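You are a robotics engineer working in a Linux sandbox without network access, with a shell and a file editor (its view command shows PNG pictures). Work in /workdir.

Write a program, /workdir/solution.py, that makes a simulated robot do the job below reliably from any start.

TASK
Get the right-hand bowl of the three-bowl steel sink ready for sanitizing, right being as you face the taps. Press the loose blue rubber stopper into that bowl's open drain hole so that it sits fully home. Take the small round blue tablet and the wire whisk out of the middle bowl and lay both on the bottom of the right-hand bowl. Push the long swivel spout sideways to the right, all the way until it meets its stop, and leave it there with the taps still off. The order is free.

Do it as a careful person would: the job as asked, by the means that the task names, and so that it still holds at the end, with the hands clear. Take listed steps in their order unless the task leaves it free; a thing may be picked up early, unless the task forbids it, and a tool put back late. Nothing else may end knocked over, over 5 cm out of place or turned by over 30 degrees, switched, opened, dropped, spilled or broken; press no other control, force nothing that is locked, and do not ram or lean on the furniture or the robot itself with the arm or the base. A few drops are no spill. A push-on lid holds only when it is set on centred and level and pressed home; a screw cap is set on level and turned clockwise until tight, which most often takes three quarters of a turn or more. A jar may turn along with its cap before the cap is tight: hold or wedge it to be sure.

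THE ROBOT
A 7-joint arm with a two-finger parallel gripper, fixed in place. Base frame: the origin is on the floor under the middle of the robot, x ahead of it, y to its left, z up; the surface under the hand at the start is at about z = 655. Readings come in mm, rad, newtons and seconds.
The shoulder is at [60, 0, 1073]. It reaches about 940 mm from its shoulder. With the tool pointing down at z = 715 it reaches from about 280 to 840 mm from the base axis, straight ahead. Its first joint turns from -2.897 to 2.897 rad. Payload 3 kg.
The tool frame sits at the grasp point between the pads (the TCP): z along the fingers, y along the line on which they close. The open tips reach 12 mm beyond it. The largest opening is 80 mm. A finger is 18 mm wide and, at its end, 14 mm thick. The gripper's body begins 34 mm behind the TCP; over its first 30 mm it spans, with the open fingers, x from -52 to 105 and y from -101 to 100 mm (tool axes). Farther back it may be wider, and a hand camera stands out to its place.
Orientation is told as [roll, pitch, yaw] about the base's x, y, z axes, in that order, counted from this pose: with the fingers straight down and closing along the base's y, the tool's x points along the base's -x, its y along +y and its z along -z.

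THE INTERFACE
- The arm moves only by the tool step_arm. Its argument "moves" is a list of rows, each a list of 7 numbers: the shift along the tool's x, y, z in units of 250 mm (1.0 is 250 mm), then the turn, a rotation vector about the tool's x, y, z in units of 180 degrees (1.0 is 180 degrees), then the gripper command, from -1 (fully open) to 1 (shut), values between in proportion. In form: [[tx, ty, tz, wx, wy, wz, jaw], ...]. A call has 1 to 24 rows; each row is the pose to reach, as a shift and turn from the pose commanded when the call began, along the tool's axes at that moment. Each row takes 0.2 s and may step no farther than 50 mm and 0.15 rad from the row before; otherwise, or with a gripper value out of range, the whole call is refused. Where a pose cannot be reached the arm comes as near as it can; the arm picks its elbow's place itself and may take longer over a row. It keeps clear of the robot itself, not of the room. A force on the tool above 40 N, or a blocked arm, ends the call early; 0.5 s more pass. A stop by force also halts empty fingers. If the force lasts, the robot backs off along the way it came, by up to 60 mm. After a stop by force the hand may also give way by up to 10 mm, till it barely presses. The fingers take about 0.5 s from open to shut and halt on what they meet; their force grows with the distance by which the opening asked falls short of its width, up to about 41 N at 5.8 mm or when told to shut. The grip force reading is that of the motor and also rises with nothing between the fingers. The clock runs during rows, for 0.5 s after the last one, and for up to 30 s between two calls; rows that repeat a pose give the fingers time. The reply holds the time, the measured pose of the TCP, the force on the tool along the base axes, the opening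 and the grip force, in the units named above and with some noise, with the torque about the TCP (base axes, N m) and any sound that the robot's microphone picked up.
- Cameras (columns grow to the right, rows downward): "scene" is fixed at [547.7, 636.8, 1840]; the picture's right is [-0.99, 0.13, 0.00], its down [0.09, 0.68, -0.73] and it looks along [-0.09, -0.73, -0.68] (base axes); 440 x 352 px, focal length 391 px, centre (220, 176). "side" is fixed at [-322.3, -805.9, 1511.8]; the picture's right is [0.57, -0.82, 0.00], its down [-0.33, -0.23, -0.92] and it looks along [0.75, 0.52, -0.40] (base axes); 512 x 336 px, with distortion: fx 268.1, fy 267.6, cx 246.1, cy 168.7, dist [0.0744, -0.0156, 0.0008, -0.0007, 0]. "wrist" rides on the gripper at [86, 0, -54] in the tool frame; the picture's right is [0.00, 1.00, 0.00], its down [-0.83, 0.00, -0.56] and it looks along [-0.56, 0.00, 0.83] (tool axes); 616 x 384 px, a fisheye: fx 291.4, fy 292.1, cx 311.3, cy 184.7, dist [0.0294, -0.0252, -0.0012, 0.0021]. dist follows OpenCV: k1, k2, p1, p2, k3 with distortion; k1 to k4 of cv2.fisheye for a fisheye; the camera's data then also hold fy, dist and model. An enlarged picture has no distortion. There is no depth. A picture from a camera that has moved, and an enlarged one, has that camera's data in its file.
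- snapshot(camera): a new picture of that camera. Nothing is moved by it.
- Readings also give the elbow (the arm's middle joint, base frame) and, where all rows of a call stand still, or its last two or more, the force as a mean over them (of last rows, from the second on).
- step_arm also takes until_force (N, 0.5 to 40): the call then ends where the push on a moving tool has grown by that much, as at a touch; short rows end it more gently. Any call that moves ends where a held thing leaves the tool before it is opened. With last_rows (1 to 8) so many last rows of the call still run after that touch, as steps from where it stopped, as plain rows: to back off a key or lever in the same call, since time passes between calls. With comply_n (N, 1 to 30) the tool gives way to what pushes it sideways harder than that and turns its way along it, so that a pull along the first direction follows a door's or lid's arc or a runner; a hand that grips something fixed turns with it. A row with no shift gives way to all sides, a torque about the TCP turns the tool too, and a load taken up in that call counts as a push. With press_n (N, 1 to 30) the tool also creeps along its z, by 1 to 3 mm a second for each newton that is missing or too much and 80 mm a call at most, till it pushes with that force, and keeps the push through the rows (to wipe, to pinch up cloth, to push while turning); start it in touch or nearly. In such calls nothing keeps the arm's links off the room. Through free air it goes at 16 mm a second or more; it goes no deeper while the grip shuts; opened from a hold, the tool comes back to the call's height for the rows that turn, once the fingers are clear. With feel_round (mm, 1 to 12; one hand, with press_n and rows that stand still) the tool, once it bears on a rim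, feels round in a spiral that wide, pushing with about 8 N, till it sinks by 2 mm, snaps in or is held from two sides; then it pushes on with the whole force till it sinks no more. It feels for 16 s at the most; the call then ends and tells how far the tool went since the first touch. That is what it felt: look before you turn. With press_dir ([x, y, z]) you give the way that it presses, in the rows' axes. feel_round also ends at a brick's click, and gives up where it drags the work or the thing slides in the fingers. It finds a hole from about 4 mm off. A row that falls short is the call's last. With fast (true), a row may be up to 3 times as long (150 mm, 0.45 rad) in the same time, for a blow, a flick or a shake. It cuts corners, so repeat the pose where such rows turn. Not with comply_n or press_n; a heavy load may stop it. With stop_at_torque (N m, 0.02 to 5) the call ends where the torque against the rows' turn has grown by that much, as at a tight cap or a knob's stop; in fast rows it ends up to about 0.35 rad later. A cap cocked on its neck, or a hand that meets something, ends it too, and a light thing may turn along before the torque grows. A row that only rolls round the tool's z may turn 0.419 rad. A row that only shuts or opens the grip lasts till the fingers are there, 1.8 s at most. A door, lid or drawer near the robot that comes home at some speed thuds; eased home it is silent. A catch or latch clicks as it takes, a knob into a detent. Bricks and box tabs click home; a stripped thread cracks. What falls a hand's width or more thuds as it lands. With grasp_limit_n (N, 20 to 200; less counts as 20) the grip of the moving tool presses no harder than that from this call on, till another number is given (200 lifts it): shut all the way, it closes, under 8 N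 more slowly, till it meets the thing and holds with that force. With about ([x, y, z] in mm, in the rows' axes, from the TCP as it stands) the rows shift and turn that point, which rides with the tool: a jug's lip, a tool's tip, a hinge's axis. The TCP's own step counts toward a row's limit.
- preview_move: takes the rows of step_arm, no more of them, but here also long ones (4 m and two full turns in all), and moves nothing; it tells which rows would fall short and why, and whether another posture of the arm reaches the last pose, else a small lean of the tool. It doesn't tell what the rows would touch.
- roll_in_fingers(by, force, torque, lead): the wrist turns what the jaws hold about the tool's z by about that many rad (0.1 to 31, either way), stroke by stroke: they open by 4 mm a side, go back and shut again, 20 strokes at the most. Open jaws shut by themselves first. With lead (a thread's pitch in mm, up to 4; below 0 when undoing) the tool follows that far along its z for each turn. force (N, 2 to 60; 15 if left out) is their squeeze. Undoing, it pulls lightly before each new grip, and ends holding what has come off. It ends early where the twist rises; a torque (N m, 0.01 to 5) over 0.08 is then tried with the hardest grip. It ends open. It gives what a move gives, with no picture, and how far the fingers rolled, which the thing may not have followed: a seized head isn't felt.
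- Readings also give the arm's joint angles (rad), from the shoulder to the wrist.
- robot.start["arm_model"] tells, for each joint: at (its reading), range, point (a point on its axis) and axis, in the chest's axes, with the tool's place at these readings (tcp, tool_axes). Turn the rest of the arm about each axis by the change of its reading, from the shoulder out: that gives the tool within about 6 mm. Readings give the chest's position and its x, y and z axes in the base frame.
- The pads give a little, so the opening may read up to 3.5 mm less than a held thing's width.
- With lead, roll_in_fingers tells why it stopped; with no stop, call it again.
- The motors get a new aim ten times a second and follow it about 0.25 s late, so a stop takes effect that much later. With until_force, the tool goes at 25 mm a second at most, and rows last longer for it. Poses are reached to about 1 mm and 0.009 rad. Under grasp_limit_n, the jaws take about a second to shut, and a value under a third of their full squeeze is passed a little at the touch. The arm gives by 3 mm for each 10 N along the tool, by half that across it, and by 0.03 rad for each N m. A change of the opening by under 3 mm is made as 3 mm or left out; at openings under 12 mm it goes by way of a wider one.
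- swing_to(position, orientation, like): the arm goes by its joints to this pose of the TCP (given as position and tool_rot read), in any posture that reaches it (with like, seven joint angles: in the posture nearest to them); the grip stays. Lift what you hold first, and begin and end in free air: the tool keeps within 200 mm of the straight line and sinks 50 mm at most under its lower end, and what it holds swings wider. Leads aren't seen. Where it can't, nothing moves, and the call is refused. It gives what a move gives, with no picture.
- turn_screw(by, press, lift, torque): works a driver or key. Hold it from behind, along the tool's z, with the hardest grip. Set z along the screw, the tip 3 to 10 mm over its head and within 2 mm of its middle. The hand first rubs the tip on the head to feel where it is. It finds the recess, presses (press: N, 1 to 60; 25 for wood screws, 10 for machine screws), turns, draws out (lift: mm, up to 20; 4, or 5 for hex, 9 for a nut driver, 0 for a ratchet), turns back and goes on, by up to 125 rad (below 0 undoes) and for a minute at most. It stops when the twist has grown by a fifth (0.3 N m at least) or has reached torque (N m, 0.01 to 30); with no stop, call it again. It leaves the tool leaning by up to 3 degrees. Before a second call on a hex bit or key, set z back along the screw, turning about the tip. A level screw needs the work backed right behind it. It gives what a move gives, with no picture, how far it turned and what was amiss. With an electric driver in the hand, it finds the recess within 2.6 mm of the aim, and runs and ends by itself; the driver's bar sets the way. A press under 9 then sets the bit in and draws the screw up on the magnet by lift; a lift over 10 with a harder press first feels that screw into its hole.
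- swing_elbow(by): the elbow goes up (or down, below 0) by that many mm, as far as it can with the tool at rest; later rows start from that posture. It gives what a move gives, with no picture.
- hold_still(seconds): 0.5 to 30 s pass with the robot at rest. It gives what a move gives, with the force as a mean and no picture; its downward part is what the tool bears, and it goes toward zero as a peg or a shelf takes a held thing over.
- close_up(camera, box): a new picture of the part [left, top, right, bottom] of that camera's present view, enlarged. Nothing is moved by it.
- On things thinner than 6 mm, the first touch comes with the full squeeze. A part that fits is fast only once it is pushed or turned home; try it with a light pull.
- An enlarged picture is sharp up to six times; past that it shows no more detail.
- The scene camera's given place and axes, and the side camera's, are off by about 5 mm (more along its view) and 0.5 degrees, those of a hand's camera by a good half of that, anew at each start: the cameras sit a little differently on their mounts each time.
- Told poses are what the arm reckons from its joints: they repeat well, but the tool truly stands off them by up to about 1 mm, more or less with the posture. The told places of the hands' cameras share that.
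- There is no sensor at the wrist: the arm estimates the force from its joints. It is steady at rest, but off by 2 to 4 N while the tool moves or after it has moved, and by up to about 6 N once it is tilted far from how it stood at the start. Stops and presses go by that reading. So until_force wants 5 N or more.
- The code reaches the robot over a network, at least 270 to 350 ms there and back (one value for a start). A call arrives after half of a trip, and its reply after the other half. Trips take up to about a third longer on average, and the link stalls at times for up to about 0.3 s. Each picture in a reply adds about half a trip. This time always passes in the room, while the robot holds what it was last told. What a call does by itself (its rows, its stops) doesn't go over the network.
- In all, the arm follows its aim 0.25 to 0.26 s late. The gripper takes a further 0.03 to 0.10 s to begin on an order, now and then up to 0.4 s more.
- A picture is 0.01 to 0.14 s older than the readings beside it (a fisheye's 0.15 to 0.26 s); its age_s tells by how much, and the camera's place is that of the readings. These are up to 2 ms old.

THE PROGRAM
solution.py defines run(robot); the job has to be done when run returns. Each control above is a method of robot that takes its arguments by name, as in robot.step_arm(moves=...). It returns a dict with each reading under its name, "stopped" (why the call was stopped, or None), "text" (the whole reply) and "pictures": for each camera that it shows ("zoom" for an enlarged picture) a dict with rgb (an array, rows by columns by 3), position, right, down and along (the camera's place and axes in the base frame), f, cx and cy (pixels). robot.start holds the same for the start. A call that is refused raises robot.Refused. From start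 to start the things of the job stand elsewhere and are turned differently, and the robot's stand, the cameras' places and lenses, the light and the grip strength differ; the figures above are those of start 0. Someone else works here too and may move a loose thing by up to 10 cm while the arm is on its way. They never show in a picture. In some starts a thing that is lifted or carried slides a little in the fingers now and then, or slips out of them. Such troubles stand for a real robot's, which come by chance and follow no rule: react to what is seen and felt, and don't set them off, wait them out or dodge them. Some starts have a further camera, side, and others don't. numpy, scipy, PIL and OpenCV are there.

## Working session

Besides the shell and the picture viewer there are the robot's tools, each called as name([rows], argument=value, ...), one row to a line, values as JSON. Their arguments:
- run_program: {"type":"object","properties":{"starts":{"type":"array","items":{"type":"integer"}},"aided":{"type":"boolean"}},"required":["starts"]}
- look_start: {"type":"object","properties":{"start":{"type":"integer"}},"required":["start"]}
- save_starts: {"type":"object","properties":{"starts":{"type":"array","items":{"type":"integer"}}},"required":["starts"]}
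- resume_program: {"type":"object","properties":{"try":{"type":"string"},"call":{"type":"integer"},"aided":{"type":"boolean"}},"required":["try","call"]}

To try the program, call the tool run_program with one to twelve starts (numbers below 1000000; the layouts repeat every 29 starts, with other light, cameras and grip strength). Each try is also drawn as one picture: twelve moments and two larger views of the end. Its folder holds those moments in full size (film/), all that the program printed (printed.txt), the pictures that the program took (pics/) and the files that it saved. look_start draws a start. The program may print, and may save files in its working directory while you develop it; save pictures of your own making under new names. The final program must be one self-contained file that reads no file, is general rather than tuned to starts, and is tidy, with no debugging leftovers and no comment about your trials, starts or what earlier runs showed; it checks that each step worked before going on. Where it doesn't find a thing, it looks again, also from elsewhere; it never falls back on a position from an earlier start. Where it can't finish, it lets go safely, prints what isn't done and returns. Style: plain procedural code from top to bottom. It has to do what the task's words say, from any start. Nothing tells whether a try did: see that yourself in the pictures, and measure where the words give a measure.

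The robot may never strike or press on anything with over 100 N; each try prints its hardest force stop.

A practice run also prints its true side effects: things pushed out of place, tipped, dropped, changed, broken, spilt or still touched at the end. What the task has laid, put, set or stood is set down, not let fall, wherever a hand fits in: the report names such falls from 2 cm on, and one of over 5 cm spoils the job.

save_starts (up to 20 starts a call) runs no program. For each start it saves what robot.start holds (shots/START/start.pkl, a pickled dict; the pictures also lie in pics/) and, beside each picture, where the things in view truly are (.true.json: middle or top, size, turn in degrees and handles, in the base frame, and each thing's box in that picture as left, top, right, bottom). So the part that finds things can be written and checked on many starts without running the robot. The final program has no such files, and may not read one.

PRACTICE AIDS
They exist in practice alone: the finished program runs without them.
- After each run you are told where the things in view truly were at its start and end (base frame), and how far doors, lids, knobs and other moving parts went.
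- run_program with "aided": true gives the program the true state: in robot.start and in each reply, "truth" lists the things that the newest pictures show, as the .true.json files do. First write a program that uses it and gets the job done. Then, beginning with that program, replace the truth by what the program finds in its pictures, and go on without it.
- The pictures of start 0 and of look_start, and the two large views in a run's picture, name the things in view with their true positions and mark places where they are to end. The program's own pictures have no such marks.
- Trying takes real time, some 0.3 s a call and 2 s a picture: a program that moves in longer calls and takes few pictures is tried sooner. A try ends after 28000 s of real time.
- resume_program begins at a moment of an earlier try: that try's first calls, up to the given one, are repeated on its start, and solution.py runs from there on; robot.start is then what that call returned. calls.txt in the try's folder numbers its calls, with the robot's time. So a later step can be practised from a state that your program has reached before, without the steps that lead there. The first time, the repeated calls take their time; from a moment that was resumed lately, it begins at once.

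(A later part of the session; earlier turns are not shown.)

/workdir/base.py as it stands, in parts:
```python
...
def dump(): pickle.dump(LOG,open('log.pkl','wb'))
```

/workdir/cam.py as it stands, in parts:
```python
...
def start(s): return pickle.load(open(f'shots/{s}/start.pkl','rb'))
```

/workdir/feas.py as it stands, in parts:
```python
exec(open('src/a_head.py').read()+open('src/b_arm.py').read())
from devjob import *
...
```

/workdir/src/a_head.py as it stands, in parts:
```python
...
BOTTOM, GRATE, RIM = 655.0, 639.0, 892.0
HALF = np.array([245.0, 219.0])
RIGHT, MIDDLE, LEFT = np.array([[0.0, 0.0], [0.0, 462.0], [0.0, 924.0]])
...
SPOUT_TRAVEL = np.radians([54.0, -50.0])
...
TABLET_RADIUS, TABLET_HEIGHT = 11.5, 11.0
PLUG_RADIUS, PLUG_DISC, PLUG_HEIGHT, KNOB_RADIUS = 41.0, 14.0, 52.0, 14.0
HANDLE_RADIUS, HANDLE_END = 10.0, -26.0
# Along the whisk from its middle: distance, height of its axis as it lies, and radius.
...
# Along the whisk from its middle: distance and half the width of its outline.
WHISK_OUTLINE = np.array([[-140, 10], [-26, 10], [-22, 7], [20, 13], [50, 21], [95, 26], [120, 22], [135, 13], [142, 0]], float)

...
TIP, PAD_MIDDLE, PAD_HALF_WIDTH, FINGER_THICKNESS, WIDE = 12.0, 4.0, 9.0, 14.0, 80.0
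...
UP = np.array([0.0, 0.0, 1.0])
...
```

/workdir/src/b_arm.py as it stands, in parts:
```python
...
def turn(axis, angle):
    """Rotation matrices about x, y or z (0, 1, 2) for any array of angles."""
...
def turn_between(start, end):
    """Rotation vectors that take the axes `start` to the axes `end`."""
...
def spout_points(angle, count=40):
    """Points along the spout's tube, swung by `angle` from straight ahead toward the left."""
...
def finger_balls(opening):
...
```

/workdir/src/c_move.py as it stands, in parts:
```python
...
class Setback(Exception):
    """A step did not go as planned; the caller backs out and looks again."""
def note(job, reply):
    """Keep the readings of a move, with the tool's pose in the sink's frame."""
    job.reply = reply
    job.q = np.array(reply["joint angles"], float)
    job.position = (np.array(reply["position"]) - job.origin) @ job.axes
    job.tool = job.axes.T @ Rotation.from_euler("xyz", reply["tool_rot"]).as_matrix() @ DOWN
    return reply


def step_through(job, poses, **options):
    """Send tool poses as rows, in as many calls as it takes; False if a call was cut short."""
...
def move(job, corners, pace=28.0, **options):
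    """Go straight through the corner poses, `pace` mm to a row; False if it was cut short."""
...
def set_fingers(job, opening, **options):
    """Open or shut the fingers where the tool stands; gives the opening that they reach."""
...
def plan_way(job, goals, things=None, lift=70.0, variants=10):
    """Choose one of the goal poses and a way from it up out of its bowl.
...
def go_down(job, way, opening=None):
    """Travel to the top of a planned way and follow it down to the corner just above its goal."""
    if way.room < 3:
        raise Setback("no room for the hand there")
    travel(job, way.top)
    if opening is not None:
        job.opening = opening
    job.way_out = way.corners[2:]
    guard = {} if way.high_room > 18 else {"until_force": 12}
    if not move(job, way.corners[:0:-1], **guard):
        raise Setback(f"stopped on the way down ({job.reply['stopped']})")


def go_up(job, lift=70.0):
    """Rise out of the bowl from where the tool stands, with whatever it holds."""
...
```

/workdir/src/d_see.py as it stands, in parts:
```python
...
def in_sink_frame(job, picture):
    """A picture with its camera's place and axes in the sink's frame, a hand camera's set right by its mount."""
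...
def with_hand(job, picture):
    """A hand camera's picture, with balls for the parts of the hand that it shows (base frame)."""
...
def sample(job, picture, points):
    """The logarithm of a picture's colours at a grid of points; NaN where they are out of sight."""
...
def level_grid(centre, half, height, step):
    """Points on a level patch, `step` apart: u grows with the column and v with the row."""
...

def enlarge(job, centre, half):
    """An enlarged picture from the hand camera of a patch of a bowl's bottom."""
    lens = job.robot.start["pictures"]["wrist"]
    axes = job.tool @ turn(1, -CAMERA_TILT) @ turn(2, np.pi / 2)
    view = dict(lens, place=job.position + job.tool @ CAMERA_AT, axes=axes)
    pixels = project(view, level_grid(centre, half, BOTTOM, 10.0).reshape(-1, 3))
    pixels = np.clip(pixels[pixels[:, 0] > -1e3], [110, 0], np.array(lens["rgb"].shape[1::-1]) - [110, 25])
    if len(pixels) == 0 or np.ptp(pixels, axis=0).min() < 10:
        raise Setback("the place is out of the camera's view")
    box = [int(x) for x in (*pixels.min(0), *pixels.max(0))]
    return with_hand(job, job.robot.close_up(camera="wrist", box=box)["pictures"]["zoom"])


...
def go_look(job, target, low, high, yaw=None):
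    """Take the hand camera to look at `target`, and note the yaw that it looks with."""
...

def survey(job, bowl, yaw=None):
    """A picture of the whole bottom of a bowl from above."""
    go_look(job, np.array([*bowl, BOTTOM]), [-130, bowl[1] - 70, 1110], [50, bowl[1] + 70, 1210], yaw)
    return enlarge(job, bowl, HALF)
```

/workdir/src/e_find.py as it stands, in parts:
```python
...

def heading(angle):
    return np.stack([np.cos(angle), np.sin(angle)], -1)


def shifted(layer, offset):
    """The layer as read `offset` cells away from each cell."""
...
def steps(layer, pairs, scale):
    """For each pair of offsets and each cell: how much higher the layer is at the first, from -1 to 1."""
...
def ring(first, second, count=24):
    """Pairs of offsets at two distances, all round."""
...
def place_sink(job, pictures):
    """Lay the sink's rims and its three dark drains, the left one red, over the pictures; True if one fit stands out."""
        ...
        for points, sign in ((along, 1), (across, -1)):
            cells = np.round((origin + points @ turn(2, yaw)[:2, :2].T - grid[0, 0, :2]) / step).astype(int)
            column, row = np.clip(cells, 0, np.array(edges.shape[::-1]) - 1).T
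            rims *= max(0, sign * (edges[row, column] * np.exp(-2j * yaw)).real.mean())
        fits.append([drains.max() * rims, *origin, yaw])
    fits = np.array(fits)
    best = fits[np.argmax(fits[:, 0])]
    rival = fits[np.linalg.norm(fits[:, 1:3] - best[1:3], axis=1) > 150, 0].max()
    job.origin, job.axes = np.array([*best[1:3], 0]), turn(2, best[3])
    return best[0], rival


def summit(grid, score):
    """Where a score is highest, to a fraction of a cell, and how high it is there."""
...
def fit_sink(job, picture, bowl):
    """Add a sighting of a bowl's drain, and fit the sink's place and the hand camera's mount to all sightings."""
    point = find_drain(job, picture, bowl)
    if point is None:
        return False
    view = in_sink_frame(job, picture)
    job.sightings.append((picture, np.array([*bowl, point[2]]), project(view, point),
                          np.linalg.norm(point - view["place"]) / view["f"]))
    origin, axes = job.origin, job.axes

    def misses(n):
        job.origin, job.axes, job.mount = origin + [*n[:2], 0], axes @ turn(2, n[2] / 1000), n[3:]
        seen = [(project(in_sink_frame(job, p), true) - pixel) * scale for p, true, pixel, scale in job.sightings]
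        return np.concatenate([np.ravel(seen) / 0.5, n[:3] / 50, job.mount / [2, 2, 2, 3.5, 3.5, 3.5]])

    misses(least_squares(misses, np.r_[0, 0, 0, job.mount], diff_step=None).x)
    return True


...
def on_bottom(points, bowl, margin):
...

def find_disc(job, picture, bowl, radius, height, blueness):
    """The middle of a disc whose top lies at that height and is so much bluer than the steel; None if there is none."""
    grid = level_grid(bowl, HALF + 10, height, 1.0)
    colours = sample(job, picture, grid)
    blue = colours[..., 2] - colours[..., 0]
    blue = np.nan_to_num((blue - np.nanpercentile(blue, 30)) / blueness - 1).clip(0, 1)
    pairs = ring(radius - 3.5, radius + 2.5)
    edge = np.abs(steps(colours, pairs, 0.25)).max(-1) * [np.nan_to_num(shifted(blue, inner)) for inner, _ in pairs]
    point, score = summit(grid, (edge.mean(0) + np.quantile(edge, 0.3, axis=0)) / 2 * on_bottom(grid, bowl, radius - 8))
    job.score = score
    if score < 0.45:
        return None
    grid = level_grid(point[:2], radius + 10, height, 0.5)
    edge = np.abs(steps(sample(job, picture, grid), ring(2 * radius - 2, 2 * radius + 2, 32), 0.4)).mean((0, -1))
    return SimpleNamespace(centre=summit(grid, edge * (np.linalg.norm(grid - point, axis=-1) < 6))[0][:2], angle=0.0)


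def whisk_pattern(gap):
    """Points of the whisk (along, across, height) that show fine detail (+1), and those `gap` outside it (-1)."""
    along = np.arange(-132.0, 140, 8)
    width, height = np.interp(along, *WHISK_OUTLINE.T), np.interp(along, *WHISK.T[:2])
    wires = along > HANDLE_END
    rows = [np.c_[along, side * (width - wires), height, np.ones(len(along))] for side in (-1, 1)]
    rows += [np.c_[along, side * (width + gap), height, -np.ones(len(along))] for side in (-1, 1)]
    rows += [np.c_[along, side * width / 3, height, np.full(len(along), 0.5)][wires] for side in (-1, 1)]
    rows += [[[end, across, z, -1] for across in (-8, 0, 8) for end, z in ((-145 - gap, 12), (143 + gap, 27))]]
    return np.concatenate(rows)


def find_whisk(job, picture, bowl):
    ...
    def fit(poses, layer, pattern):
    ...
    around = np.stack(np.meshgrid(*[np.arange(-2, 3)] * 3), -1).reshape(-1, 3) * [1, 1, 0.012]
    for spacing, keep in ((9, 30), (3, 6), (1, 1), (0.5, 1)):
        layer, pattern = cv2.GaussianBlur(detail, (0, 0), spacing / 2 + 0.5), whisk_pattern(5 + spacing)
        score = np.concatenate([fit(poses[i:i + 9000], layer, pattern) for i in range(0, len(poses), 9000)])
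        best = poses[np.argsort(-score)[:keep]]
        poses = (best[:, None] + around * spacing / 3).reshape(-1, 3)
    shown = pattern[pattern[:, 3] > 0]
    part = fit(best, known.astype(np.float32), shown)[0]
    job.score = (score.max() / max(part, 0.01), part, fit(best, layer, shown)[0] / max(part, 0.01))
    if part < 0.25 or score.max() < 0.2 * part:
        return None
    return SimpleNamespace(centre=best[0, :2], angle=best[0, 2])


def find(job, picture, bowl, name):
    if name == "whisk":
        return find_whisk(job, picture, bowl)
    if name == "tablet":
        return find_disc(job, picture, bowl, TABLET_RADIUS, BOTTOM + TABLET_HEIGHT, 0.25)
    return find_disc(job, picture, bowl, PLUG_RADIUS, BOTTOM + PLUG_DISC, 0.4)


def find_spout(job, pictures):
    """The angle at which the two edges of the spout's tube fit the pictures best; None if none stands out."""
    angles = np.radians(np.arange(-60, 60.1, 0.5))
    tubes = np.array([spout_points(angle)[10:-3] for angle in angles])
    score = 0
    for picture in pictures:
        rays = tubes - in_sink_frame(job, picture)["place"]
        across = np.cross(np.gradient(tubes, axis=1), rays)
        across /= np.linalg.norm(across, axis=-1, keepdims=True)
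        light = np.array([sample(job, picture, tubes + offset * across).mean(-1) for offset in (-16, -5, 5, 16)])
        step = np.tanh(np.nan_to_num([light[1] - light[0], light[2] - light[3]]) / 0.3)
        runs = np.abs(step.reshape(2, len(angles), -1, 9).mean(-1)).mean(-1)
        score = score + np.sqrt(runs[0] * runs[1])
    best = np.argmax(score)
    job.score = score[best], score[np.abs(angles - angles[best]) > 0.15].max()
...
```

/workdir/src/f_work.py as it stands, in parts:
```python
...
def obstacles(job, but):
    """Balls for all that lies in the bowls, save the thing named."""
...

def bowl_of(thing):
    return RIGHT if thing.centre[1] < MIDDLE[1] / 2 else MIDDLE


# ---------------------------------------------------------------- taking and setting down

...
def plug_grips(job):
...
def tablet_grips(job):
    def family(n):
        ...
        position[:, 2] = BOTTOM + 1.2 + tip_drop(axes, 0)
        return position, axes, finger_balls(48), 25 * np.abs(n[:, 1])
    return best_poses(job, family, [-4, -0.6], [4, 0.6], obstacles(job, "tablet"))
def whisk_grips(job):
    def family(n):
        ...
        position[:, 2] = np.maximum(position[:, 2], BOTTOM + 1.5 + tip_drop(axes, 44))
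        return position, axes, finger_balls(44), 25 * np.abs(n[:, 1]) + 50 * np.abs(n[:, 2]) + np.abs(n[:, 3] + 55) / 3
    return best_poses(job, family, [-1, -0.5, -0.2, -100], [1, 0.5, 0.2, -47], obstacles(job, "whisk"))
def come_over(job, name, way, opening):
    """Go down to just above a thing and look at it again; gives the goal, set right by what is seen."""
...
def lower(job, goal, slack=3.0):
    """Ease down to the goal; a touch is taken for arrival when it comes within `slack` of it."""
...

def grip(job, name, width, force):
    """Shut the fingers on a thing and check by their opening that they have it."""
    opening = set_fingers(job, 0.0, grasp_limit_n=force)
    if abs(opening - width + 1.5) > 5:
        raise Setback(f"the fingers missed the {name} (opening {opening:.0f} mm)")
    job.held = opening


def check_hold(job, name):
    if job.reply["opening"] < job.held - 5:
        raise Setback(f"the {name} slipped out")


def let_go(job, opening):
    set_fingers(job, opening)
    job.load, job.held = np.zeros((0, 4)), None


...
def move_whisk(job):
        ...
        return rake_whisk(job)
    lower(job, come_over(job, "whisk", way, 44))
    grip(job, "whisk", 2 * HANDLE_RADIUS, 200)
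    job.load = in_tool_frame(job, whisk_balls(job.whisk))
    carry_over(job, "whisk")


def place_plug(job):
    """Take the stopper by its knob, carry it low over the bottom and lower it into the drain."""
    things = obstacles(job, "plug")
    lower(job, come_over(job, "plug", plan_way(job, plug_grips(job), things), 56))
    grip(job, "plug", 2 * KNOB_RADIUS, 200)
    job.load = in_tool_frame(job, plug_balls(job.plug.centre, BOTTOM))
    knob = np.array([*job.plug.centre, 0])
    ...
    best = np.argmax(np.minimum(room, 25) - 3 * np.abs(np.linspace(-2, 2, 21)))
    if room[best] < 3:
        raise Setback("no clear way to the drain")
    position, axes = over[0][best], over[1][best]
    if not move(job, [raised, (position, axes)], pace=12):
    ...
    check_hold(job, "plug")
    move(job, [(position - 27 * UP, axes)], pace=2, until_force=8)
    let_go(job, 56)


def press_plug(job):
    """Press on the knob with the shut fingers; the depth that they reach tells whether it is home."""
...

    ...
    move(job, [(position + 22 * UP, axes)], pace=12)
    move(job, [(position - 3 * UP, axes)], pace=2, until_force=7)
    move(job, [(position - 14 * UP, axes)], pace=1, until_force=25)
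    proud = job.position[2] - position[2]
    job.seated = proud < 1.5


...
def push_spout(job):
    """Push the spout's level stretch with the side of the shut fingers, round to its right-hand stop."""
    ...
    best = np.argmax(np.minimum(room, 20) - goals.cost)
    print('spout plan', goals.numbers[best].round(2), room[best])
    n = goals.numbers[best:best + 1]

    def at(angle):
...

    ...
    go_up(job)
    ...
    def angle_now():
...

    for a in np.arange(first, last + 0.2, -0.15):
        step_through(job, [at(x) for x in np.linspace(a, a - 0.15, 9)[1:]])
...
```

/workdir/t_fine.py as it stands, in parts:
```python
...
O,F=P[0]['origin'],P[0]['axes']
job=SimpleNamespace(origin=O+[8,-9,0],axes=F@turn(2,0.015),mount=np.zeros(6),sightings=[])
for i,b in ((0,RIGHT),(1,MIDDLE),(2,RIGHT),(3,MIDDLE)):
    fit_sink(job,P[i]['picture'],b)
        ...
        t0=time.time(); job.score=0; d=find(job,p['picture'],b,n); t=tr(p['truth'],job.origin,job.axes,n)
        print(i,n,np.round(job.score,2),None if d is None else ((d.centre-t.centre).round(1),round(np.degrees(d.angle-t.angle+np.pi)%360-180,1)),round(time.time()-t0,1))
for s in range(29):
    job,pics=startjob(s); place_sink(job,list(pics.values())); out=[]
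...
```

```bash
cd /workdir && python3 - <<'E'
s=open('src/e_find.py').read()
s=s.replace('''    job.origin, job.axes = np.array([*best[1:3], 0]), turn(2, best[3])
    return best[0], rival
''','''    if best[0] < max(0.02, 2.5 * rival):
        return False
    job.origin, job.axes = np.array([*best[1:3], 0]), turn(2, best[3])
    return True
''')
s=s.replace('''        return np.concatenate([np.ravel(seen) / 0.5, n[:3] / 50, job.mount / [2, 2, 2, 3.5, 3.5, 3.5]])

    misses(least_squares(misses, np.r_[0, 0, 0, job.mount], diff_step=None).x)
    return True
''','''        return np.concatenate([np.ravel(seen), n[:3] / 50, job.mount / [2, 2, 2, 3.5, 3.5, 3.5]])

    misses(least_squares(misses, np.r_[0, 0, 0, job.mount]).x)
    note(job, job.reply)
    return True
''')
s=s.replace('''                          np.linalg.norm(point - view["place"]) / view["f"]))''','''                          1000 / view["f"]))''')
i=s.index('def find_disc'); j=s.index('def whisk_pattern')
s=s[:i]+'''def find_disc(job, picture, bowl, radius, height, blueness, beside=None):
    """The middle of a disc whose top lies at that height and is so much bluer than the steel; None if there is none."""
    grid = level_grid(bowl, HALF + 10, height, 1.0)
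    colours = sample(job, picture, grid)
    edge = steps(colours[..., 2] - colours[..., 0], ring(radius - 3.5, radius + 3.5), blueness)
    allowed = on_bottom(grid, bowl, radius - 8)
    if beside is not None:
        allowed &= np.linalg.norm(grid[..., :2] - beside.centre, axis=-1) > PLUG_RADIUS
    point, score = summit(grid, (edge.mean(0) + np.quantile(edge, 0.3, axis=0)) / 2 * allowed)
    job.score = score
    if score < 0.5:
        return None
    grid = level_grid(point[:2], radius + 10, height, 0.5)
    edge = np.abs(steps(sample(job, picture, grid), ring(2 * radius - 2, 2 * radius + 2, 32), 0.4)).mean((0, -1))
    return SimpleNamespace(centre=summit(grid, edge * (np.linalg.norm(grid - point, axis=-1) < 6))[0][:2], angle=0.0)


'''+s[j:]
s=s.replace('''    job.score = (score.max() / max(part, 0.01), part, fit(best, layer, shown)[0] / max(part, 0.01))
    if part < 0.25 or score.max() < 0.2 * part:
''','''    job.score = (score.max() / max(part, 0.01), part, fit(best, layer, shown)[0] / max(part, 0.01))
    if part < 0.25 or score.max() < 0.16 * part or fit(best, layer, shown)[0] < 0.3 * part:
''')
s=s.replace('''BOTTOM + TABLET_HEIGHT, 0.25)
    return find_disc(job, picture, bowl, PLUG_RADIUS, BOTTOM + PLUG_DISC, 0.4)''','''BOTTOM + TABLET_HEIGHT, 0.3, job.plug)
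    return find_disc(job, picture, bowl, PLUG_RADIUS, BOTTOM + PLUG_DISC, 0.7)''')
i=s.index('def find_spout')
s=s[:i]+'''def find_spout(job, picture):
    """The angle at which both edges of the spout's tube fit the picture best; None if none stands out."""
    angles = np.radians(np.arange(-60, 60.1, 0.25))
    tubes = np.array([spout_points(angle)[10:-3] for angle in angles])
    across = np.cross(np.gradient(tubes, axis=1), tubes - in_sink_frame(job, picture)["place"])
    across /= np.linalg.norm(across, axis=-1, keepdims=True)
    light = [sample(job, picture, tubes + offset * across).mean(-1) for offset in (-13, -6, 6, 13)]
    edges = np.tanh(np.nan_to_num([light[1] - light[0], light[2] - light[3]]) / 0.3)
    score = np.sqrt(np.abs(edges.reshape(2, len(angles), -1, 9).mean(-1)).mean(-1).prod(0))
    best = angles[np.argmax(score)]
    job.score = score.max(), score[np.abs(angles - best) > 0.15].max()
    return best if score.max() > 1.3 * score[np.abs(angles - best) > 0.15].max() else None


# ---------------------------------------------------------------- looking

def locate_sink(job):
    """Find the sink from where the hand starts, turning the hand for more pictures if need be."""
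    pictures = [with_hand(job, p) if name == "wrist" else p for name, p in job.robot.start["pictures"].items()]
    for spin in (0.8, -1.6, -0.8, None):
        if place_sink(job, pictures):
            return note(job, job.reply)
        if spin is not None:
            move(job, [(job.position, turn(2, spin) @ job.tool)], until_force=10)
            pictures += [snapshot(job, "wrist"), snapshot(job, "scene")]
    raise Setback("the sink was not found")


def locate_spout(job):
    """Look down on the whole swing of the spout, from one place after another until it is seen."""
    for left in (450, 300, 600):
        go_look(job, np.array([20, 450, 1130]), [-280, left - 70, 1420], [-100, left + 70, 1520])
        if not job.sightings:
            fit_sink(job, enlarge(job, MIDDLE, 90), MIDDLE)
        angle = find_spout(job, snapshot(job, "wrist"))
        if angle is not None:
            job.spout = [angle]
            return angle
    raise Setback("the spout was not found")


def measure_sink(job):
    """Sight both drains, then the open one with the hand turned round, which shows how its camera sits."""
    for left in (231, 200, 260):
        go_look(job, np.array([0, 231, BOTTOM]), [-130, left - 30, 1150], [50, left + 30, 1250])
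        if all([fit_sink(job, enlarge(job, bowl, 90), bowl) for bowl in (RIGHT, MIDDLE)]):
            return look_into(job, RIGHT, job.yaw + np.pi)
    raise Setback("the drains were not found")


def bowl_of(thing):
    return RIGHT if thing.centre[1] < MIDDLE[1] / 2 else MIDDLE


def look_into(job, bowl, yaw=None):
    """Take a picture of a bowl's whole bottom and note what lies there."""
    go_look(job, np.array([*bowl, BOTTOM]), [-130, bowl[1] - 70, 1110], [50, bowl[1] + 70, 1210], yaw)
    picture = enlarge(job, bowl, HALF)
    if bowl is MIDDLE or not job.seated:
        fit_sink(job, picture, bowl)
    for name in ("plug", "whisk", "tablet")[bowl is MIDDLE:]:
        seen, known = find(job, picture, bowl, name), getattr(job, name)
        if seen is not None or known is None or bowl_of(known) is bowl:
            setattr(job, name, seen)
    job.looked = bowl


def search(job, name, bowls):
    """Find a thing in one of the bowls, looking again with the hand turned if it is not seen at once."""
    for spin in (None, 1.5, -3.0):
        for bowl in bowls:
            if spin is not None or job.looked is not bowl:
                look_into(job, bowl, None if spin is None else job.yaw + spin)
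            thing = getattr(job, name)
            if thing is not None and bowl_of(thing) is bowl:
                return thing
    raise Setback(f"the {name} was not found")


def look_closely(job, name):
    """Find a thing again from just above it."""
    thing = getattr(job, name)
    picture = enlarge(job, thing.centre, {"plug": 75, "tablet": 50, "whisk": 160}[name])
    return find(job, picture, bowl_of(thing), name)
'''
open('src/e_find.py','w').write(s)

s=open('src/d_see.py').read()
s=s[:s.index('\n\ndef survey')]
s=s.replace('''def enlarge(job''','''def snapshot(job, camera):
    picture = job.robot.snapshot(camera=camera)["pictures"][camera]
    return with_hand(job, picture) if camera == "wrist" else picture


def enlarge(job''')
open('src/d_see.py','w').write(s)

s=open('src/a_head.py').read()
s=s.replace('HANDLE_RADIUS, HANDLE_END = 10.0, -26.0','HANDLE_RADIUS, HANDLE_END = 10.0, -30.0')
s=s.replace('[[-140, 10], [-26, 10], [-22, 7], [20, 13], [50, 21], [95, 26], [120, 22], [135, 13], [142, 0]]','[[-140, 10], [-30, 10], [-26, 7], [20, 13], [50, 21], [95, 26], [122, 22], [138, 13], [145, 0]]')
open('src/a_head.py','w').write(s)

s=open('src/c_move.py').read()
s=s.replace('''    job.reply = reply
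''','''    if reply is not job.reply:
        job.reply, job.looked = reply, None
''')
s=s.replace('''    job.way_out = way.corners[2:]
''','')
open('src/c_move.py','w').write(s)

s=open('src/f_work.py').read()
s=s.replace('''def heading(angle):
    return np.stack([np.cos(angle), np.sin(angle)], -1)


''','')
s=s.replace('''def bowl_of(thing):
    return RIGHT if thing.centre[1] < MIDDLE[1] / 2 else MIDDLE


''','')
s=s.replace('''def grip(job, name, width, force):
    """Shut the fingers on a thing and check by their opening that they have it."""
    opening = set_fingers(job, 0.0, grasp_limit_n=force)
    if abs(opening - width + 1.5) > 5:
        raise Setback(f"the fingers missed the {name} (opening {opening:.0f} mm)")
    job.held = opening


def check_hold(job, name):
    if job.reply["opening"] < job.held - 5:
        raise Setback(f"the {name} slipped out")


def let_go(job, opening):
    set_fingers(job, opening)
    job.load, job.held = np.zeros((0, 4)), None
''','''def take(job, name, way, opening, widths, force):
    """Go down to a thing, shut the fingers on it and check by their opening that they have it."""
    lower(job, come_over(job, name, way, opening))
    job.taken = SimpleNamespace(way=way, opening=opening, height=job.position[2])
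    width = set_fingers(job, 0.0, grasp_limit_n=force)
    if not widths[0] < width < widths[1]:
        raise Setback(f"the fingers missed the {name} (opening {width:.0f} mm)")


def check_hold(job, name):
    if job.reply["opening"] < 6:
        raise Setback(f"the {name} slipped out")


def let_go(job):
    set_fingers(job, job.taken.opening)
    job.load, job.taken = np.zeros((0, 4)), None


def back_out(job):
    """After a setback: set down what is still held, open the fingers and rise out of the bowl."""
    if job.taken is not None:
        if job.reply["opening"] >= 6:
            if job.position[2] > RIM:
                go_down(job, job.taken.way)
            move(job, [(np.array([*job.position[:2], job.taken.height]), job.tool)], pace=4, until_force=8)
        let_go(job)
    go_up(job)
''')
s=s.replace('''    check_hold(job, name)
    let_go(job, 44)


def move_tablet(job):
    things = obstacles(job, "tablet")
    lower(job, come_over(job, "tablet", plan_way(job, tablet_grips(job), things), 48))
    grip(job, "tablet", 2 * TABLET_RADIUS, 200)
''','''    check_hold(job, name)
    let_go(job)
    job.laid.add(name)


def move_tablet(job):
    take(job, "tablet", plan_way(job, tablet_grips(job), obstacles(job, "tablet")), 44, (6, 27), 25)
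''')
s=s.replace('finger_balls(48), 25','finger_balls(44), 25')
s=s.replace('''    lower(job, come_over(job, "whisk", way, 44))
    grip(job, "whisk", 2 * HANDLE_RADIUS, 200)
''','''    take(job, "whisk", way, 44, (12, 25), 200)
''')
s=s.replace('''    lower(job, come_over(job, "plug", plan_way(job, plug_grips(job), things), 56))
    grip(job, "plug", 2 * KNOB_RADIUS, 200)
''','''    take(job, "plug", plan_way(job, plug_grips(job), things), 56, (14, 31), 200)
''')
s=s.replace('''    move(job, [(position - 27 * UP, axes)], pace=2, until_force=8)
    let_go(job, 56)
''','''    move(job, [(position - 25 * UP, axes)], pace=2.5, until_force=8)
    move(job, [(job.position - 12 * UP, axes)], pace=0.8, until_force=20)
    let_go(job)
''')
s=s.replace('''    move(job, [(position - 3 * UP, axes)], pace=2, until_force=7)
    move(job, [(position - 14 * UP, axes)], pace=1, until_force=25)
    proud = job.position[2] - position[2]
    job.seated = proud < 1.5
''','''    move(job, [(position + 2 * UP, axes)], pace=2.5, until_force=7)
    touched = not move(job, [(position - 12 * UP, axes)], pace=0.8, until_force=15)
    return touched and job.position[2] < position[2] + 0.5
''')
i=s.index("    for a in np.arange(first, last + 0.2, -0.15):")
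s=s[:i]+'''    if step_through(job, [at(angle) for angle in np.arange(first, last + 0.22, -0.02)[1:]]):
        drag, extra = np.hypot(*job.reply["ft_force"][:2]), 0.0
        for _ in range(4):
            before = angle_now()
            rows = [at(angle) for angle in np.arange(before, last - 0.02, -0.005)[1:]]
            if step_through(job, rows, until_force=min(10 + extra, 36)) or before - angle_now() < 0.006:
                break
            extra = drag
    back = at(angle_now() + 0.06)
    move(job, [back, (back[0] + 60 * UP, back[1])], pace=10)
'''
s=s.replace("    print('spout plan', goals.numbers[best].round(2), room[best])\n","    if room[best] < 3:\n        raise Setback(\"no room to push the spout\")\n")
open('src/f_work.py','w').write(s)
E
cat > src/g_run.py <<'E'


# ---------------------------------------------------------------- the job

def seat_plug(job):
    """One try at getting the stopper home; True when it is seen in the drain and felt to be all the way down."""
    if np.linalg.norm(search(job, "plug", [RIGHT]).centre - RIGHT) > 7 or job.proud:
        job.seated = job.proud = False
        place_plug(job)
        if np.linalg.norm(search(job, "plug", [RIGHT]).centre - RIGHT) > 7:
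            return False
    job.seated = job.seated or press_plug(job)
    job.proud = not job.seated
    return job.seated


def lay(job, name):
    """One try at laying a thing in the right-hand bowl; True when it has been set down and is seen there."""
    if name not in job.laid:
        search(job, name, [MIDDLE, RIGHT])
        (move_whisk if name == "whisk" else move_tablet)(job)
    if name in job.laid and bowl_of(search(job, name, [RIGHT, MIDDLE])) is not RIGHT:
        job.laid.remove(name)
    return name in job.laid


def swing_spout(job):
    """One try at pushing the spout to its right-hand stop; True when it is seen there."""
    if len(job.spout) > 1:
        locate_spout(job)
    if not job.pushed or job.spout[0] > SPOUT_TRAVEL[1] + 0.04:
        push_spout(job)
        job.pushed = True
        locate_spout(job)
    return job.spout[0] < SPOUT_TRAVEL[1] + 0.04


def keep_trying(job, step, tries):
    """Repeat a step until it has worked, backing out after each setback."""
    for _ in range(tries):
        try:
            if step():
                return True
        except (Setback, job.robot.Refused) as trouble:
            print("Setback:", trouble)
            try:
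                back_out(job)
            except (Setback, job.robot.Refused) as trouble:
                print("Setback while backing out:", trouble)
    return False


def run(robot):
    model = robot.start["arm_model"]
    job = SimpleNamespace(
        robot=robot, reply=None, random=np.random.default_rng(0), limits=np.array(model["range"]),
        shoulder=np.array(robot.start["chest position"]) + model["point"][0],
        origin=np.zeros(3), axes=np.eye(3), mount=np.zeros(6), sightings=[], yaw=0.0,
        spout=list(np.linspace(*SPOUT_TRAVEL, 20)), plug=None, whisk=None, tablet=None,
        opening=WIDE, load=np.zeros((0, 4)), taken=None, seated=False, proud=False, pushed=False, laid=set())
    note(job, robot.start)
    try:
        locate_sink(job)
        locate_spout(job)
        measure_sink(job)
    except (Setback, robot.Refused) as trouble:
        print(f"Nothing is done: {trouble}.")
        return
    parts = {"the stopper in the drain": lambda: seat_plug(job),
             "the whisk in the right-hand bowl": lambda: lay(job, "whisk"),
             "the tablet in the right-hand bowl": lambda: lay(job, "tablet"),
             "the spout at its right-hand stop": lambda: swing_spout(job)}
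    for tries in (6, 2):
        undone = [part for part, step in parts.items() if not keep_trying(job, step, tries)]
    print("Not done: " + "; ".join(undone) if undone else "All done.")
E
cat > src/z_dev.py <<'E'


import pickle, time, traceback
DEV=SimpleNamespace(pics=[],truth=[],O=None,F=None,depth=0)
NAMES={'plug':'sink stopper','tablet':'sanitizer tablet','whisk':'whisk'}
def tr(job,name):
    for t in DEV.truth:
        if t['name']==NAMES[name]:
            c=(np.array(t['centre'])-job.origin)@job.axes
            if name=='plug' and c[1]>300: continue
            return SimpleNamespace(centre=c[:2],z=c[2],tilt=t['tilt'],angle=np.radians(t['yaw'])-np.arctan2(job.axes[1,0],job.axes[0,0]) if name=='whisk' else 0.0)
class Spy:
    def __init__(s,robot): s.r=robot; s.start=robot.start; s.Refused=robot.Refused
    def __getattr__(s,k):
        def f(**kw):
            r=getattr(s.r,k)(**kw)
            if r.get('pictures'): DEV.truth=r.get('truth',[])
            if 'position' in r:
                extra=[l for l in r['text'].split('\n') if l.split(':')[0] not in ('time','position','tool_rot','ft_force','wrist_torque','grasp_force','joint angles','elbow','chest position','chest axes','opening','mean force','stops so far') and 'allow' not in l and not l.startswith('stopped')]
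                if r['stopped'] or extra: print('      !',k,r['time'],(r['stopped'] or '')[:90],r['position'],r['ft_force'],r['opening'],extra)
            return r
        return f
def wrap(name,after=None,quiet=False):
    f=globals()[name]
    def g(job,*a,**k):
        try: out=f(job,*a,**k)
        except Exception as e:
            if not quiet: print(' ',name,'FAILED',repr(e),job.position.round(1),'t',job.reply['time'])
            raise
        if not quiet: print(' ',name,[x for x in a if isinstance(x,str)],'->',out if isinstance(out,(bool,np.bool_,float)) else '','t',job.reply['time'],job.position.round(1),job.reply['opening'])
        if after: after(job,out,*a)
        return out
    globals()[name]=g
def keep(job,out,*a):
    DEV.pics.append(dict(picture=out,truth=DEV.truth,origin=job.origin,axes=job.axes,mount=job.mount,args=a,O=DEV.O,F=DEV.F))
def found(job,out,picture,bowl,name):
    t=tr(job,name)
    if t is not None and (t.centre[1]<231)!=(bowl is RIGHT): t=None
    if out is None and t is None: return
    print('    find',name,np.round(job.score,2),'seen',None if out is None else (out.centre.round(),round(np.degrees(out.angle))%360),
          'true',None if t is None else (t.centre.round(),round(t.z),t.tilt),'' if out is None or t is None else ('err',(out.centre-t.centre).round(1),round(np.degrees(out.angle-t.angle+np.pi)%360-180,1)))
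def fitted(job,out,*a):
    if DEV.O is not None: print('    fit',out,np.round(job.score,2),((job.origin-DEV.O)@DEV.F).round(1)[:2],np.degrees(turn_between(DEV.F,job.axes)[2]).round(2),job.mount.round(1))
def spouted(job,out,*a):
    print('    spout',None if out is None else np.degrees(out).round(1),np.round(job.score,2),[1.9-t['now'] for t in DEV.truth if t['name']=='sink spout'])
def planned(job,way,*a):
    if len(way.numbers)>1: print('    way',way.numbers.round(2),'room',round(way.room,1),round(way.high_room,1))
wrap('enlarge',keep,True); wrap('snapshot',keep,True); wrap('find',found,True); wrap('fit_sink',fitted,True); wrap('find_spout',spouted,True); wrap('plan_way',planned,True)
for n in ('locate_sink','locate_spout','measure_sink','take','place_plug','press_plug','rake_whisk','carry_over','push_spout','back_out'): wrap(n)
_run=run
def run(robot):
    np.set_printoptions(suppress=True,legacy='1.25')
    t=[t for t in robot.start.get('truth',[]) if t['name']=='sanitize sink']
    if t: DEV.O=np.array([*t[0]['top'][:2],0.]); DEV.F=turn(2,np.radians(t[0]['yaw']+90))
    try: _run(Spy(robot))
    finally:
        pickle.dump(DEV.pics,open('pics.pkl','wb'))
E
cat > build.sh <<'E'
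cd /workdir
cat src/a_head.py src/b_arm.py src/c_move.py src/d_see.py src/e_find.py src/f_work.py src/g_run.py > final.py
if [ "$1" = dev ]; then cat final.py src/z_dev.py > solution.py; else cp final.py solution.py; fi
python3 -c "import ast;ast.parse(open('solution.py').read())"; python3 -m pyflakes final.py 2>/dev/null; wc -l final.py
E
sh build.sh dev; python3 -c "import numpy; print(numpy.__version__)"; sed -i 's/sightings=\[\])/sightings=[],plug=None,reply=None)/; s/^for s in range(29):/for s in []:/' t_fine.py; sed -i 's/^for i,b in/G["note"]=lambda *a:0\nfor i,b in/' t_fine.py; sed -i 's/        print(i,n,/        setattr(job,n,d); print(i,n,/' t_fine.py; python3 t_fine.py | grep -v None
```

```text
1145 final.py
2.3.5
0 plug 0.88 (array([-1.6, -2. ]), np.float64(0.0)) 0.3
1 tablet 0.98 (array([ 0.5, -2.4]), np.float64(0.0)) 0.2
1 whisk [0.25 1.   0.55] (array([-3. , -3.4]), np.float64(2.1)) 0.5
4 plug 0.74 (array([-3.4, -1. ]), np.float64(0.0)) 0.2
5 plug 0.88 (array([-1.4, -2.1]), np.float64(0.0)) 0.3
6 plug 0.9 (array([-1.4, -0.9]), np.float64(0.0)) 0.3
7 tablet 0.99 (array([-0.2, -1.9]), np.float64(0.0)) 0.2
7 whisk [0.27 1.   0.55] (array([-3.7, -3.7]), np.float64(1.6)) 0.5
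8 whisk [0.35 0.64 0.57] (array([-0.4, -8.7]), np.float64(0.5)) 0.5
9 plug 0.89 (array([-0.6, -1.5]), np.float64(0.0)) 0.3
9 whisk [0.31 0.7  0.57] (array([-5.2, -4.1]), np.float64(-0.0)) 0.5
10 tablet 0.99 (array([ 0.6, -1.6]), np.float64(0.0)) 0.2
11 tablet 0.93 (array([-0.3, -0.4]), np.float64(0.0)) 0.1
12 plug 0.89 (array([-2. , -1.3]), np.float64(0.0)) 0.3
12 tablet 0.99 (array([-0.6, -1.6]), np.float64(0.0)) 0.2
12 whisk [0.3  0.7  0.55] (array([-2.5, -5.4]), np.float64(-1.6)) 0.5
```

```bash
cd /workdir && wc -l src/*.py && grep -n '^def ' final.py | awk -F'[ (]' '{print $2}' | sort | uniq -d
```

```text
   76 src/a_head.py
  181 src/b_arm.py
  139 src/c_move.py
  101 src/d_see.py
  273 src/e_find.py
  300 src/f_work.py
   75 src/g_run.py
    2 src/x_lim.py
   29 src/x_plug.py
   57 src/z_aided.py
   57 src/z_dev.py
 1290 total
```

run_program(starts=[3,21,7], aided=true)

```text
start 3: the program ran to its end; ended at 443 s after 176 calls; force stops 0; side effects: none; picture: runs/010_start3/film.png
truly, at the start (base frame, mm): sink stopper middle [431.0, -543.0, 681.0], turned -119.0 degrees; sanitize sink drain top [556.0, -412.0, 639.0], turned -90.0 degrees; sanitizer tablet middle [456.0, -7.0, 660.0], turned 127.0 degrees; sanitize sink top [556.0, -412.0, 655.0], turned -90.0 degrees; whisk middle [644.0, 184.0, 682.0], turned -165.0 degrees; sink spout middle [672.0, 161.0, 1142.0], turned to -45.0 degrees (shut -52.0, open 52.0)
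truly, at the end (base frame, mm): sink stopper middle [560.0, -414.0, 665.0], turned -39.0 degrees; sanitize sink drain top [556.0, -412.0, 639.0], turned -90.0 degrees; sanitizer tablet middle [627.0, -435.0, 660.0], turned 20.0 degrees; sanitize sink top [556.0, -412.0, 655.0], turned -90.0 degrees; whisk middle [504.0, -472.0, 682.0], turned 134.0 degrees; sink spout middle [679.0, -93.0, 1142.0], turned to 52.0 degrees (shut -52.0, open 52.0); cold tap middle [788.0, -83.0, 1057.0], turned to 0.0 degrees (shut 0.0, open 90.0)
truly, parts that move: sink spout turns from -52 (shut) to 52 (open) degrees: -45 at the start, -45 to 52 on the way, 52 at the end; cold tap turns from 0 (shut) to 90 (open) degrees: 0 at the start, 0 to 0 on the way, 0 at the end; hot tap turns from 0 (shut) to 90 (open) degrees: 0 at the start, 0 to 0 on the way, 0 at the end; presoak button slides from 0 (shut) to 4 (open) mm: -0 at the start, -0 to -0 on the way, -0 at the end; pot soap knob turns from 0 (shut) to 90 (open) degrees: 0 at the start, 0 to 0 on the way, 0 at the end
46.]), 682, 0) ('err', array([-4.1,  2.5]), 0.2)
    find tablet 0.99 seen (array([-100.,  405.]), 0) true (array([-99., 405.]), 660, 0) ('err', array([-1.4,  0.3]), 0.0)
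    way [  0.09  -0.16   0.02 -54.2 ] room 30.1 38.3
    find whisk [0.35 0.6  0.59] seen (array([ 89., 547.]), 182) true (array([100., 546.]), 682, 0) ('err', array([-10.8,   0.5]), 0.5)
  take ['whisk'] ->  t 295.4 [142.8 549.1 673.9] 19.3
    way [-21.49 -90.06  -0.83] room 30.8 52.4
  carry_over ['whisk'] ->  t 317.4 [-21.2 -89.9 673.7] 44.2
    find plug 0.84 seen (array([1., 2.]), 0) true (array([ 4., -3.]), 665, 0) ('err', array([-3.1,  4.2]), 0.0)
    find whisk [0.27 1.   0.58] seen (array([-52., -57.]), 134) true (array([-52., -60.]), 682, 0) ('err', array([-0.3,  3.1]), 0.5)
    fit True 0.88 [-0.2  0.6] 0.17 [-1.7 -0.8  1.1 -0.3 -2.3 -4.3]
    find tablet 0.98 seen (array([-100.,  405.]), 0) true (array([-99., 405.]), 660, 0) ('err', array([-1. ,  0.6]), 0.0)
    way [1.35 0.  ] room 32.0 44.1
    find tablet 0.93 seen (array([-99., 403.]), 0) true (array([-99., 405.]), 660, 0) ('err', array([-0.1, -2. ]), 0.0)
  take ['tablet'] ->  t 351.2 [-99.  403.2 668. ] 21.6
    way [ 69.39 -22.2   -1.85] room 30.1 78.0
  carry_over ['tablet'] ->  t 372.3 [ 68.9 -21.9 667.8] 43.7
    find plug 0.84 seen (array([1., 2.]), 0) true (array([ 4., -3.]), 665, 0) ('err', array([-3.1,  4.1]), 0.0)
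    find whisk [0.27 1.   0.58] seen (array([-55., -54.]), 135) true (array([-52., -60.]), 682, 0) ('err', array([-3. ,  6.4]), 0.9)
    find tablet 0.98 seen (array([ 69., -21.]), 0) true (array([ 71., -24.]), 660, 0) ('err', array([-1.6,  2.3]), 0.0)
      ! step_arm 423.5 stopped in row 8: the force on the tool changed by as much as was asked; the commanded pos [598.8, -149.1, 1179.8] [-2.4, 4.7, 0.5] 0.0 []
      ! step_arm 425.4 stopped in row 6: the force on the tool changed by as much as was asked; the commanded pos [598.6, -149.3, 1179.7] [-5.3, 3.4, 0.2] 0.0 []
  push_spout [] ->  t 427.8 [  33.9  274.3 1239. ] 0.0
    spout -52.5 [0.53 0.35] [-50.1]
  locate_spout [] -> -0.9162978572970231 t 433.0 [-146.   508.6 1402.5] 80.1
    find plug 0.86 seen (array([1., 1.]), 0) true (array([ 4., -3.]), 665, 0) ('err', array([-3.4,  3.9]), 0.0)
    find whisk [0.27 1.   0.59] seen (array([-51., -58.]), 135) true (array([-52., -60.]), 682, 0) ('err', array([0.7, 2.4]), 0.9)
    find tablet 0.99 seen (array([ 69., -22.]), 0) true (array([ 71., -24.]), 660, 0) ('err', array([-2. ,  2.2]), 0.0)
All done.

start 21: the program ran to its end; ended at 350 s after 142 calls; force stops 0; side effects: none; picture: runs/010_start21/film.png
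truly, at the start (base frame, mm): sink stopper middle [761.0, -38.0, 681.0], turned -178.0 degrees; sanitize sink drain top [791.0, 67.0, 639.0], turned -45.0 degrees; sanitizer tablet middle [609.0, 266.0, 660.0], turned 154.0 degrees; sanitize sink top [791.0, 67.0, 655.0], turned -45.0 degrees; whisk middle [607.0, 451.0, 682.0], turned 122.0 degrees; sink spout middle [467.0, 554.0, 1142.0], turned to -45.0 degrees (shut -52.0, open 52.0)
truly, at the end (base frame, mm): sink stopper middle [790.0, 71.0, 665.0], turned -178.0 degrees; sanitize sink drain top [791.0, 67.0, 639.0], turned -45.0 degrees; sanitizer tablet middle [619.0, 255.0, 660.0], turned 166.0 degrees; sanitize sink top [791.0, 67.0, 655.0], turned -45.0 degrees; whisk middle [727.0, 40.0, 668.0], turned 110.0 degrees; sink spout middle [652.0, 379.0, 1142.0], turned to 52.0 degrees (shut -52.0, open 52.0); hot tap middle [551.0, 634.0, 1057.0], turned to 0.0 degrees (shut 0.0, open 90.0); cold tap middle [722.0, 463.0, 1057.0], turned to 0.0 degrees (shut 0.0, open 90.0); sink stopper middle [463.0, 393.0, 665.0], turned -24.0 degrees
truly, parts that move: sink spout turns from -52 (shut) to 52 (open) degrees: -45 at the start, -45 to 52 on the way, 52 at the end; cold tap turns from 0 (shut) to 90 (open) degrees: 0 at the start, 0 to 0 on the way, 0 at the end; hot tap turns from 0 (shut) to 90 (open) degrees: 0 at the start, 0 to 0 on the way, 0 at the end; presoak button slides from 0 (shut) to 4 (open) mm: -0 at the start, -0 to -0 on the way, -0 at the end; pot soap knob turns from 0 (shut) to 90 (open) degrees: 0 at the start, 0 to 0 on the way, 0 at the end
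e
  back_out [] ->  t 231.5 [ -36.1  409.5 1073.2] 80.0
    way [-1.54 -0.6 ] room 3.0 15.9
    find tablet 0.85 seen (array([ 10., 273.]), 0) true (array([ 14., 259.]), 660, 0) ('err', array([-4. , 13.5]), 0.0)
  take FAILED Setback('the fingers missed the tablet (opening 0 mm)') [ 10.3 276.9 672.7] t 261.1
Setback: the fingers missed the tablet (opening 0 mm)
  back_out [] ->  t 269.9 [ -49.8  385.8 1041.5] 43.7
    fit True 0.88 [-2.4  0.3] 0.11 [ 1.   0.3 -3.  -1.3  0.8  1.7]
    find tablet 0.9 seen (array([ 12., 256.]), 0) true (array([ 14., 254.]), 660, 0) ('err', array([-2.4,  1.5]), 0.0)
    way [-1.56 -0.6 ] room -0.8 16.6
  take FAILED Setback('no room for the hand there') [ -38.2  407.5 1068.3] t 275.4
Setback: no room for the hand there
  back_out [] ->  t 275.4 [ -38.2  407.5 1068.3] 79.7
    way [-1.57 -0.6 ] room -0.7 12.9
  take FAILED Setback('no room for the hand there') [ -38.2  407.5 1068.3] t 275.4
Setback: no room for the hand there
  back_out [] ->  t 275.4 [ -38.2  407.5 1068.3] 79.7
    way [-1.57 -0.6 ] room -0.7 14.2
  take FAILED Setback('no room for the hand there') [ -38.2  407.5 1068.3] t 275.4
Setback: no room for the hand there
  back_out [] ->  t 275.4 [ -38.2  407.5 1068.3] 79.7
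      ! step_arm 320.1 stopped in row 9: the force on the tool changed by as much as was asked; the commanded pos [636.1, 282.4, 1180.7] [-4.3, -0.8, 1.4] 0.0 []
      ! step_arm 321.9 stopped in row 5: the force on the tool changed by as much as was asked; the commanded pos [636.6, 282.2, 1180.9] [-5.4, 0.0, 1.9] 0.0 []
  push_spout [] ->  t 324.4 [  35.8  271.6 1237.5] 0.0
    spout -52.2 [0.55 0.32] [-50.1]
  locate_spout [] -> -0.9119345341670372 t 329.3 [-148.1  504.1 1390.7] 80.0
    find plug 0.85 seen (array([-2., -0.]), 0) true (array([5., 3.]), 665, 0) ('err', array([-6.6, -3.5]), 0.0)
    find whisk [0.3  1.   0.55] seen (array([-65.,  27.]), 64) true (array([-62.,  26.]), 668, 172) ('err', array([-3.1,  1. ]), -1.0)
Setback: a swing fell short (None)
  back_out [] ->  t 346.3 [ -29.2  510.7 1074.9] 80.0
    fit True 0.9 [-2.4  0.3] 0.12 [ 0.7  0.4 -3.  -1.2  1.2  1.5]
    find tablet 0.9 seen (array([ 12., 256.]), 0) true (array([ 14., 254.]), 660, 0) ('err', array([-2.4,  1.5]), 0.0)
    way [-1.57 -0.6 ] room -0.6 16.7
  take FAILED Setback('no room for the hand there') [ -33.   516.2 1070.6] t 349.2
Setback: no room for the hand there
  back_out [] ->  t 349.2 [ -33.   516.2 1070.6] 80.0
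Not done: the tablet in the right-hand bowl

start 7: the program ran to its end; ended at 9 s after 1 calls; force stops 0; side effects: none; picture: runs/010_start7/film.png
truly, at the start (base frame, mm): sink stopper middle [149.0, -774.0, 681.0], turned 19.0 degrees; sanitize sink drain top [-4.0, -720.0, 639.0], turned -135.0 degrees; sanitizer tablet middle [156.0, -489.0, 660.0], turned -145.0 degrees; sanitize sink top [-4.0, -720.0, 655.0], turned -135.0 degrees; whisk middle [425.0, -491.0, 682.0], turned 30.0 degrees; sink spout middle [483.0, -396.0, 1142.0], turned to -45.0 degrees (shut -52.0, open 52.0)
truly, at the end (base frame, mm): sink stopper middle [149.0, -774.0, 681.0], turned 19.0 degrees; sanitize sink drain top [-4.0, -720.0, 639.0], turned -135.0 degrees; sanitizer tablet middle [156.0, -489.0, 660.0], turned -145.0 degrees; sanitize sink top [-4.0, -720.0, 655.0], turned -135.0 degrees; whisk middle [425.0, -491.0, 682.0], turned 30.0 degrees; sink spout middle [483.0, -396.0, 1142.0], turned to -45.0 degrees (shut -52.0, open 52.0)
truly, parts that move: sink spout turns from -52 (shut) to 52 (open) degrees: -45 at the start, -45 to -45 on the way, -45 at the end
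  locate_sink [] ->  t 0.0 [-313.6  229.7 1479.7] 80.1
  locate_spout FAILED Setback('a swing fell short (None)') [-145.2  500.9 1390.9] t 9.0
Nothing is done: a swing fell short (None).
```

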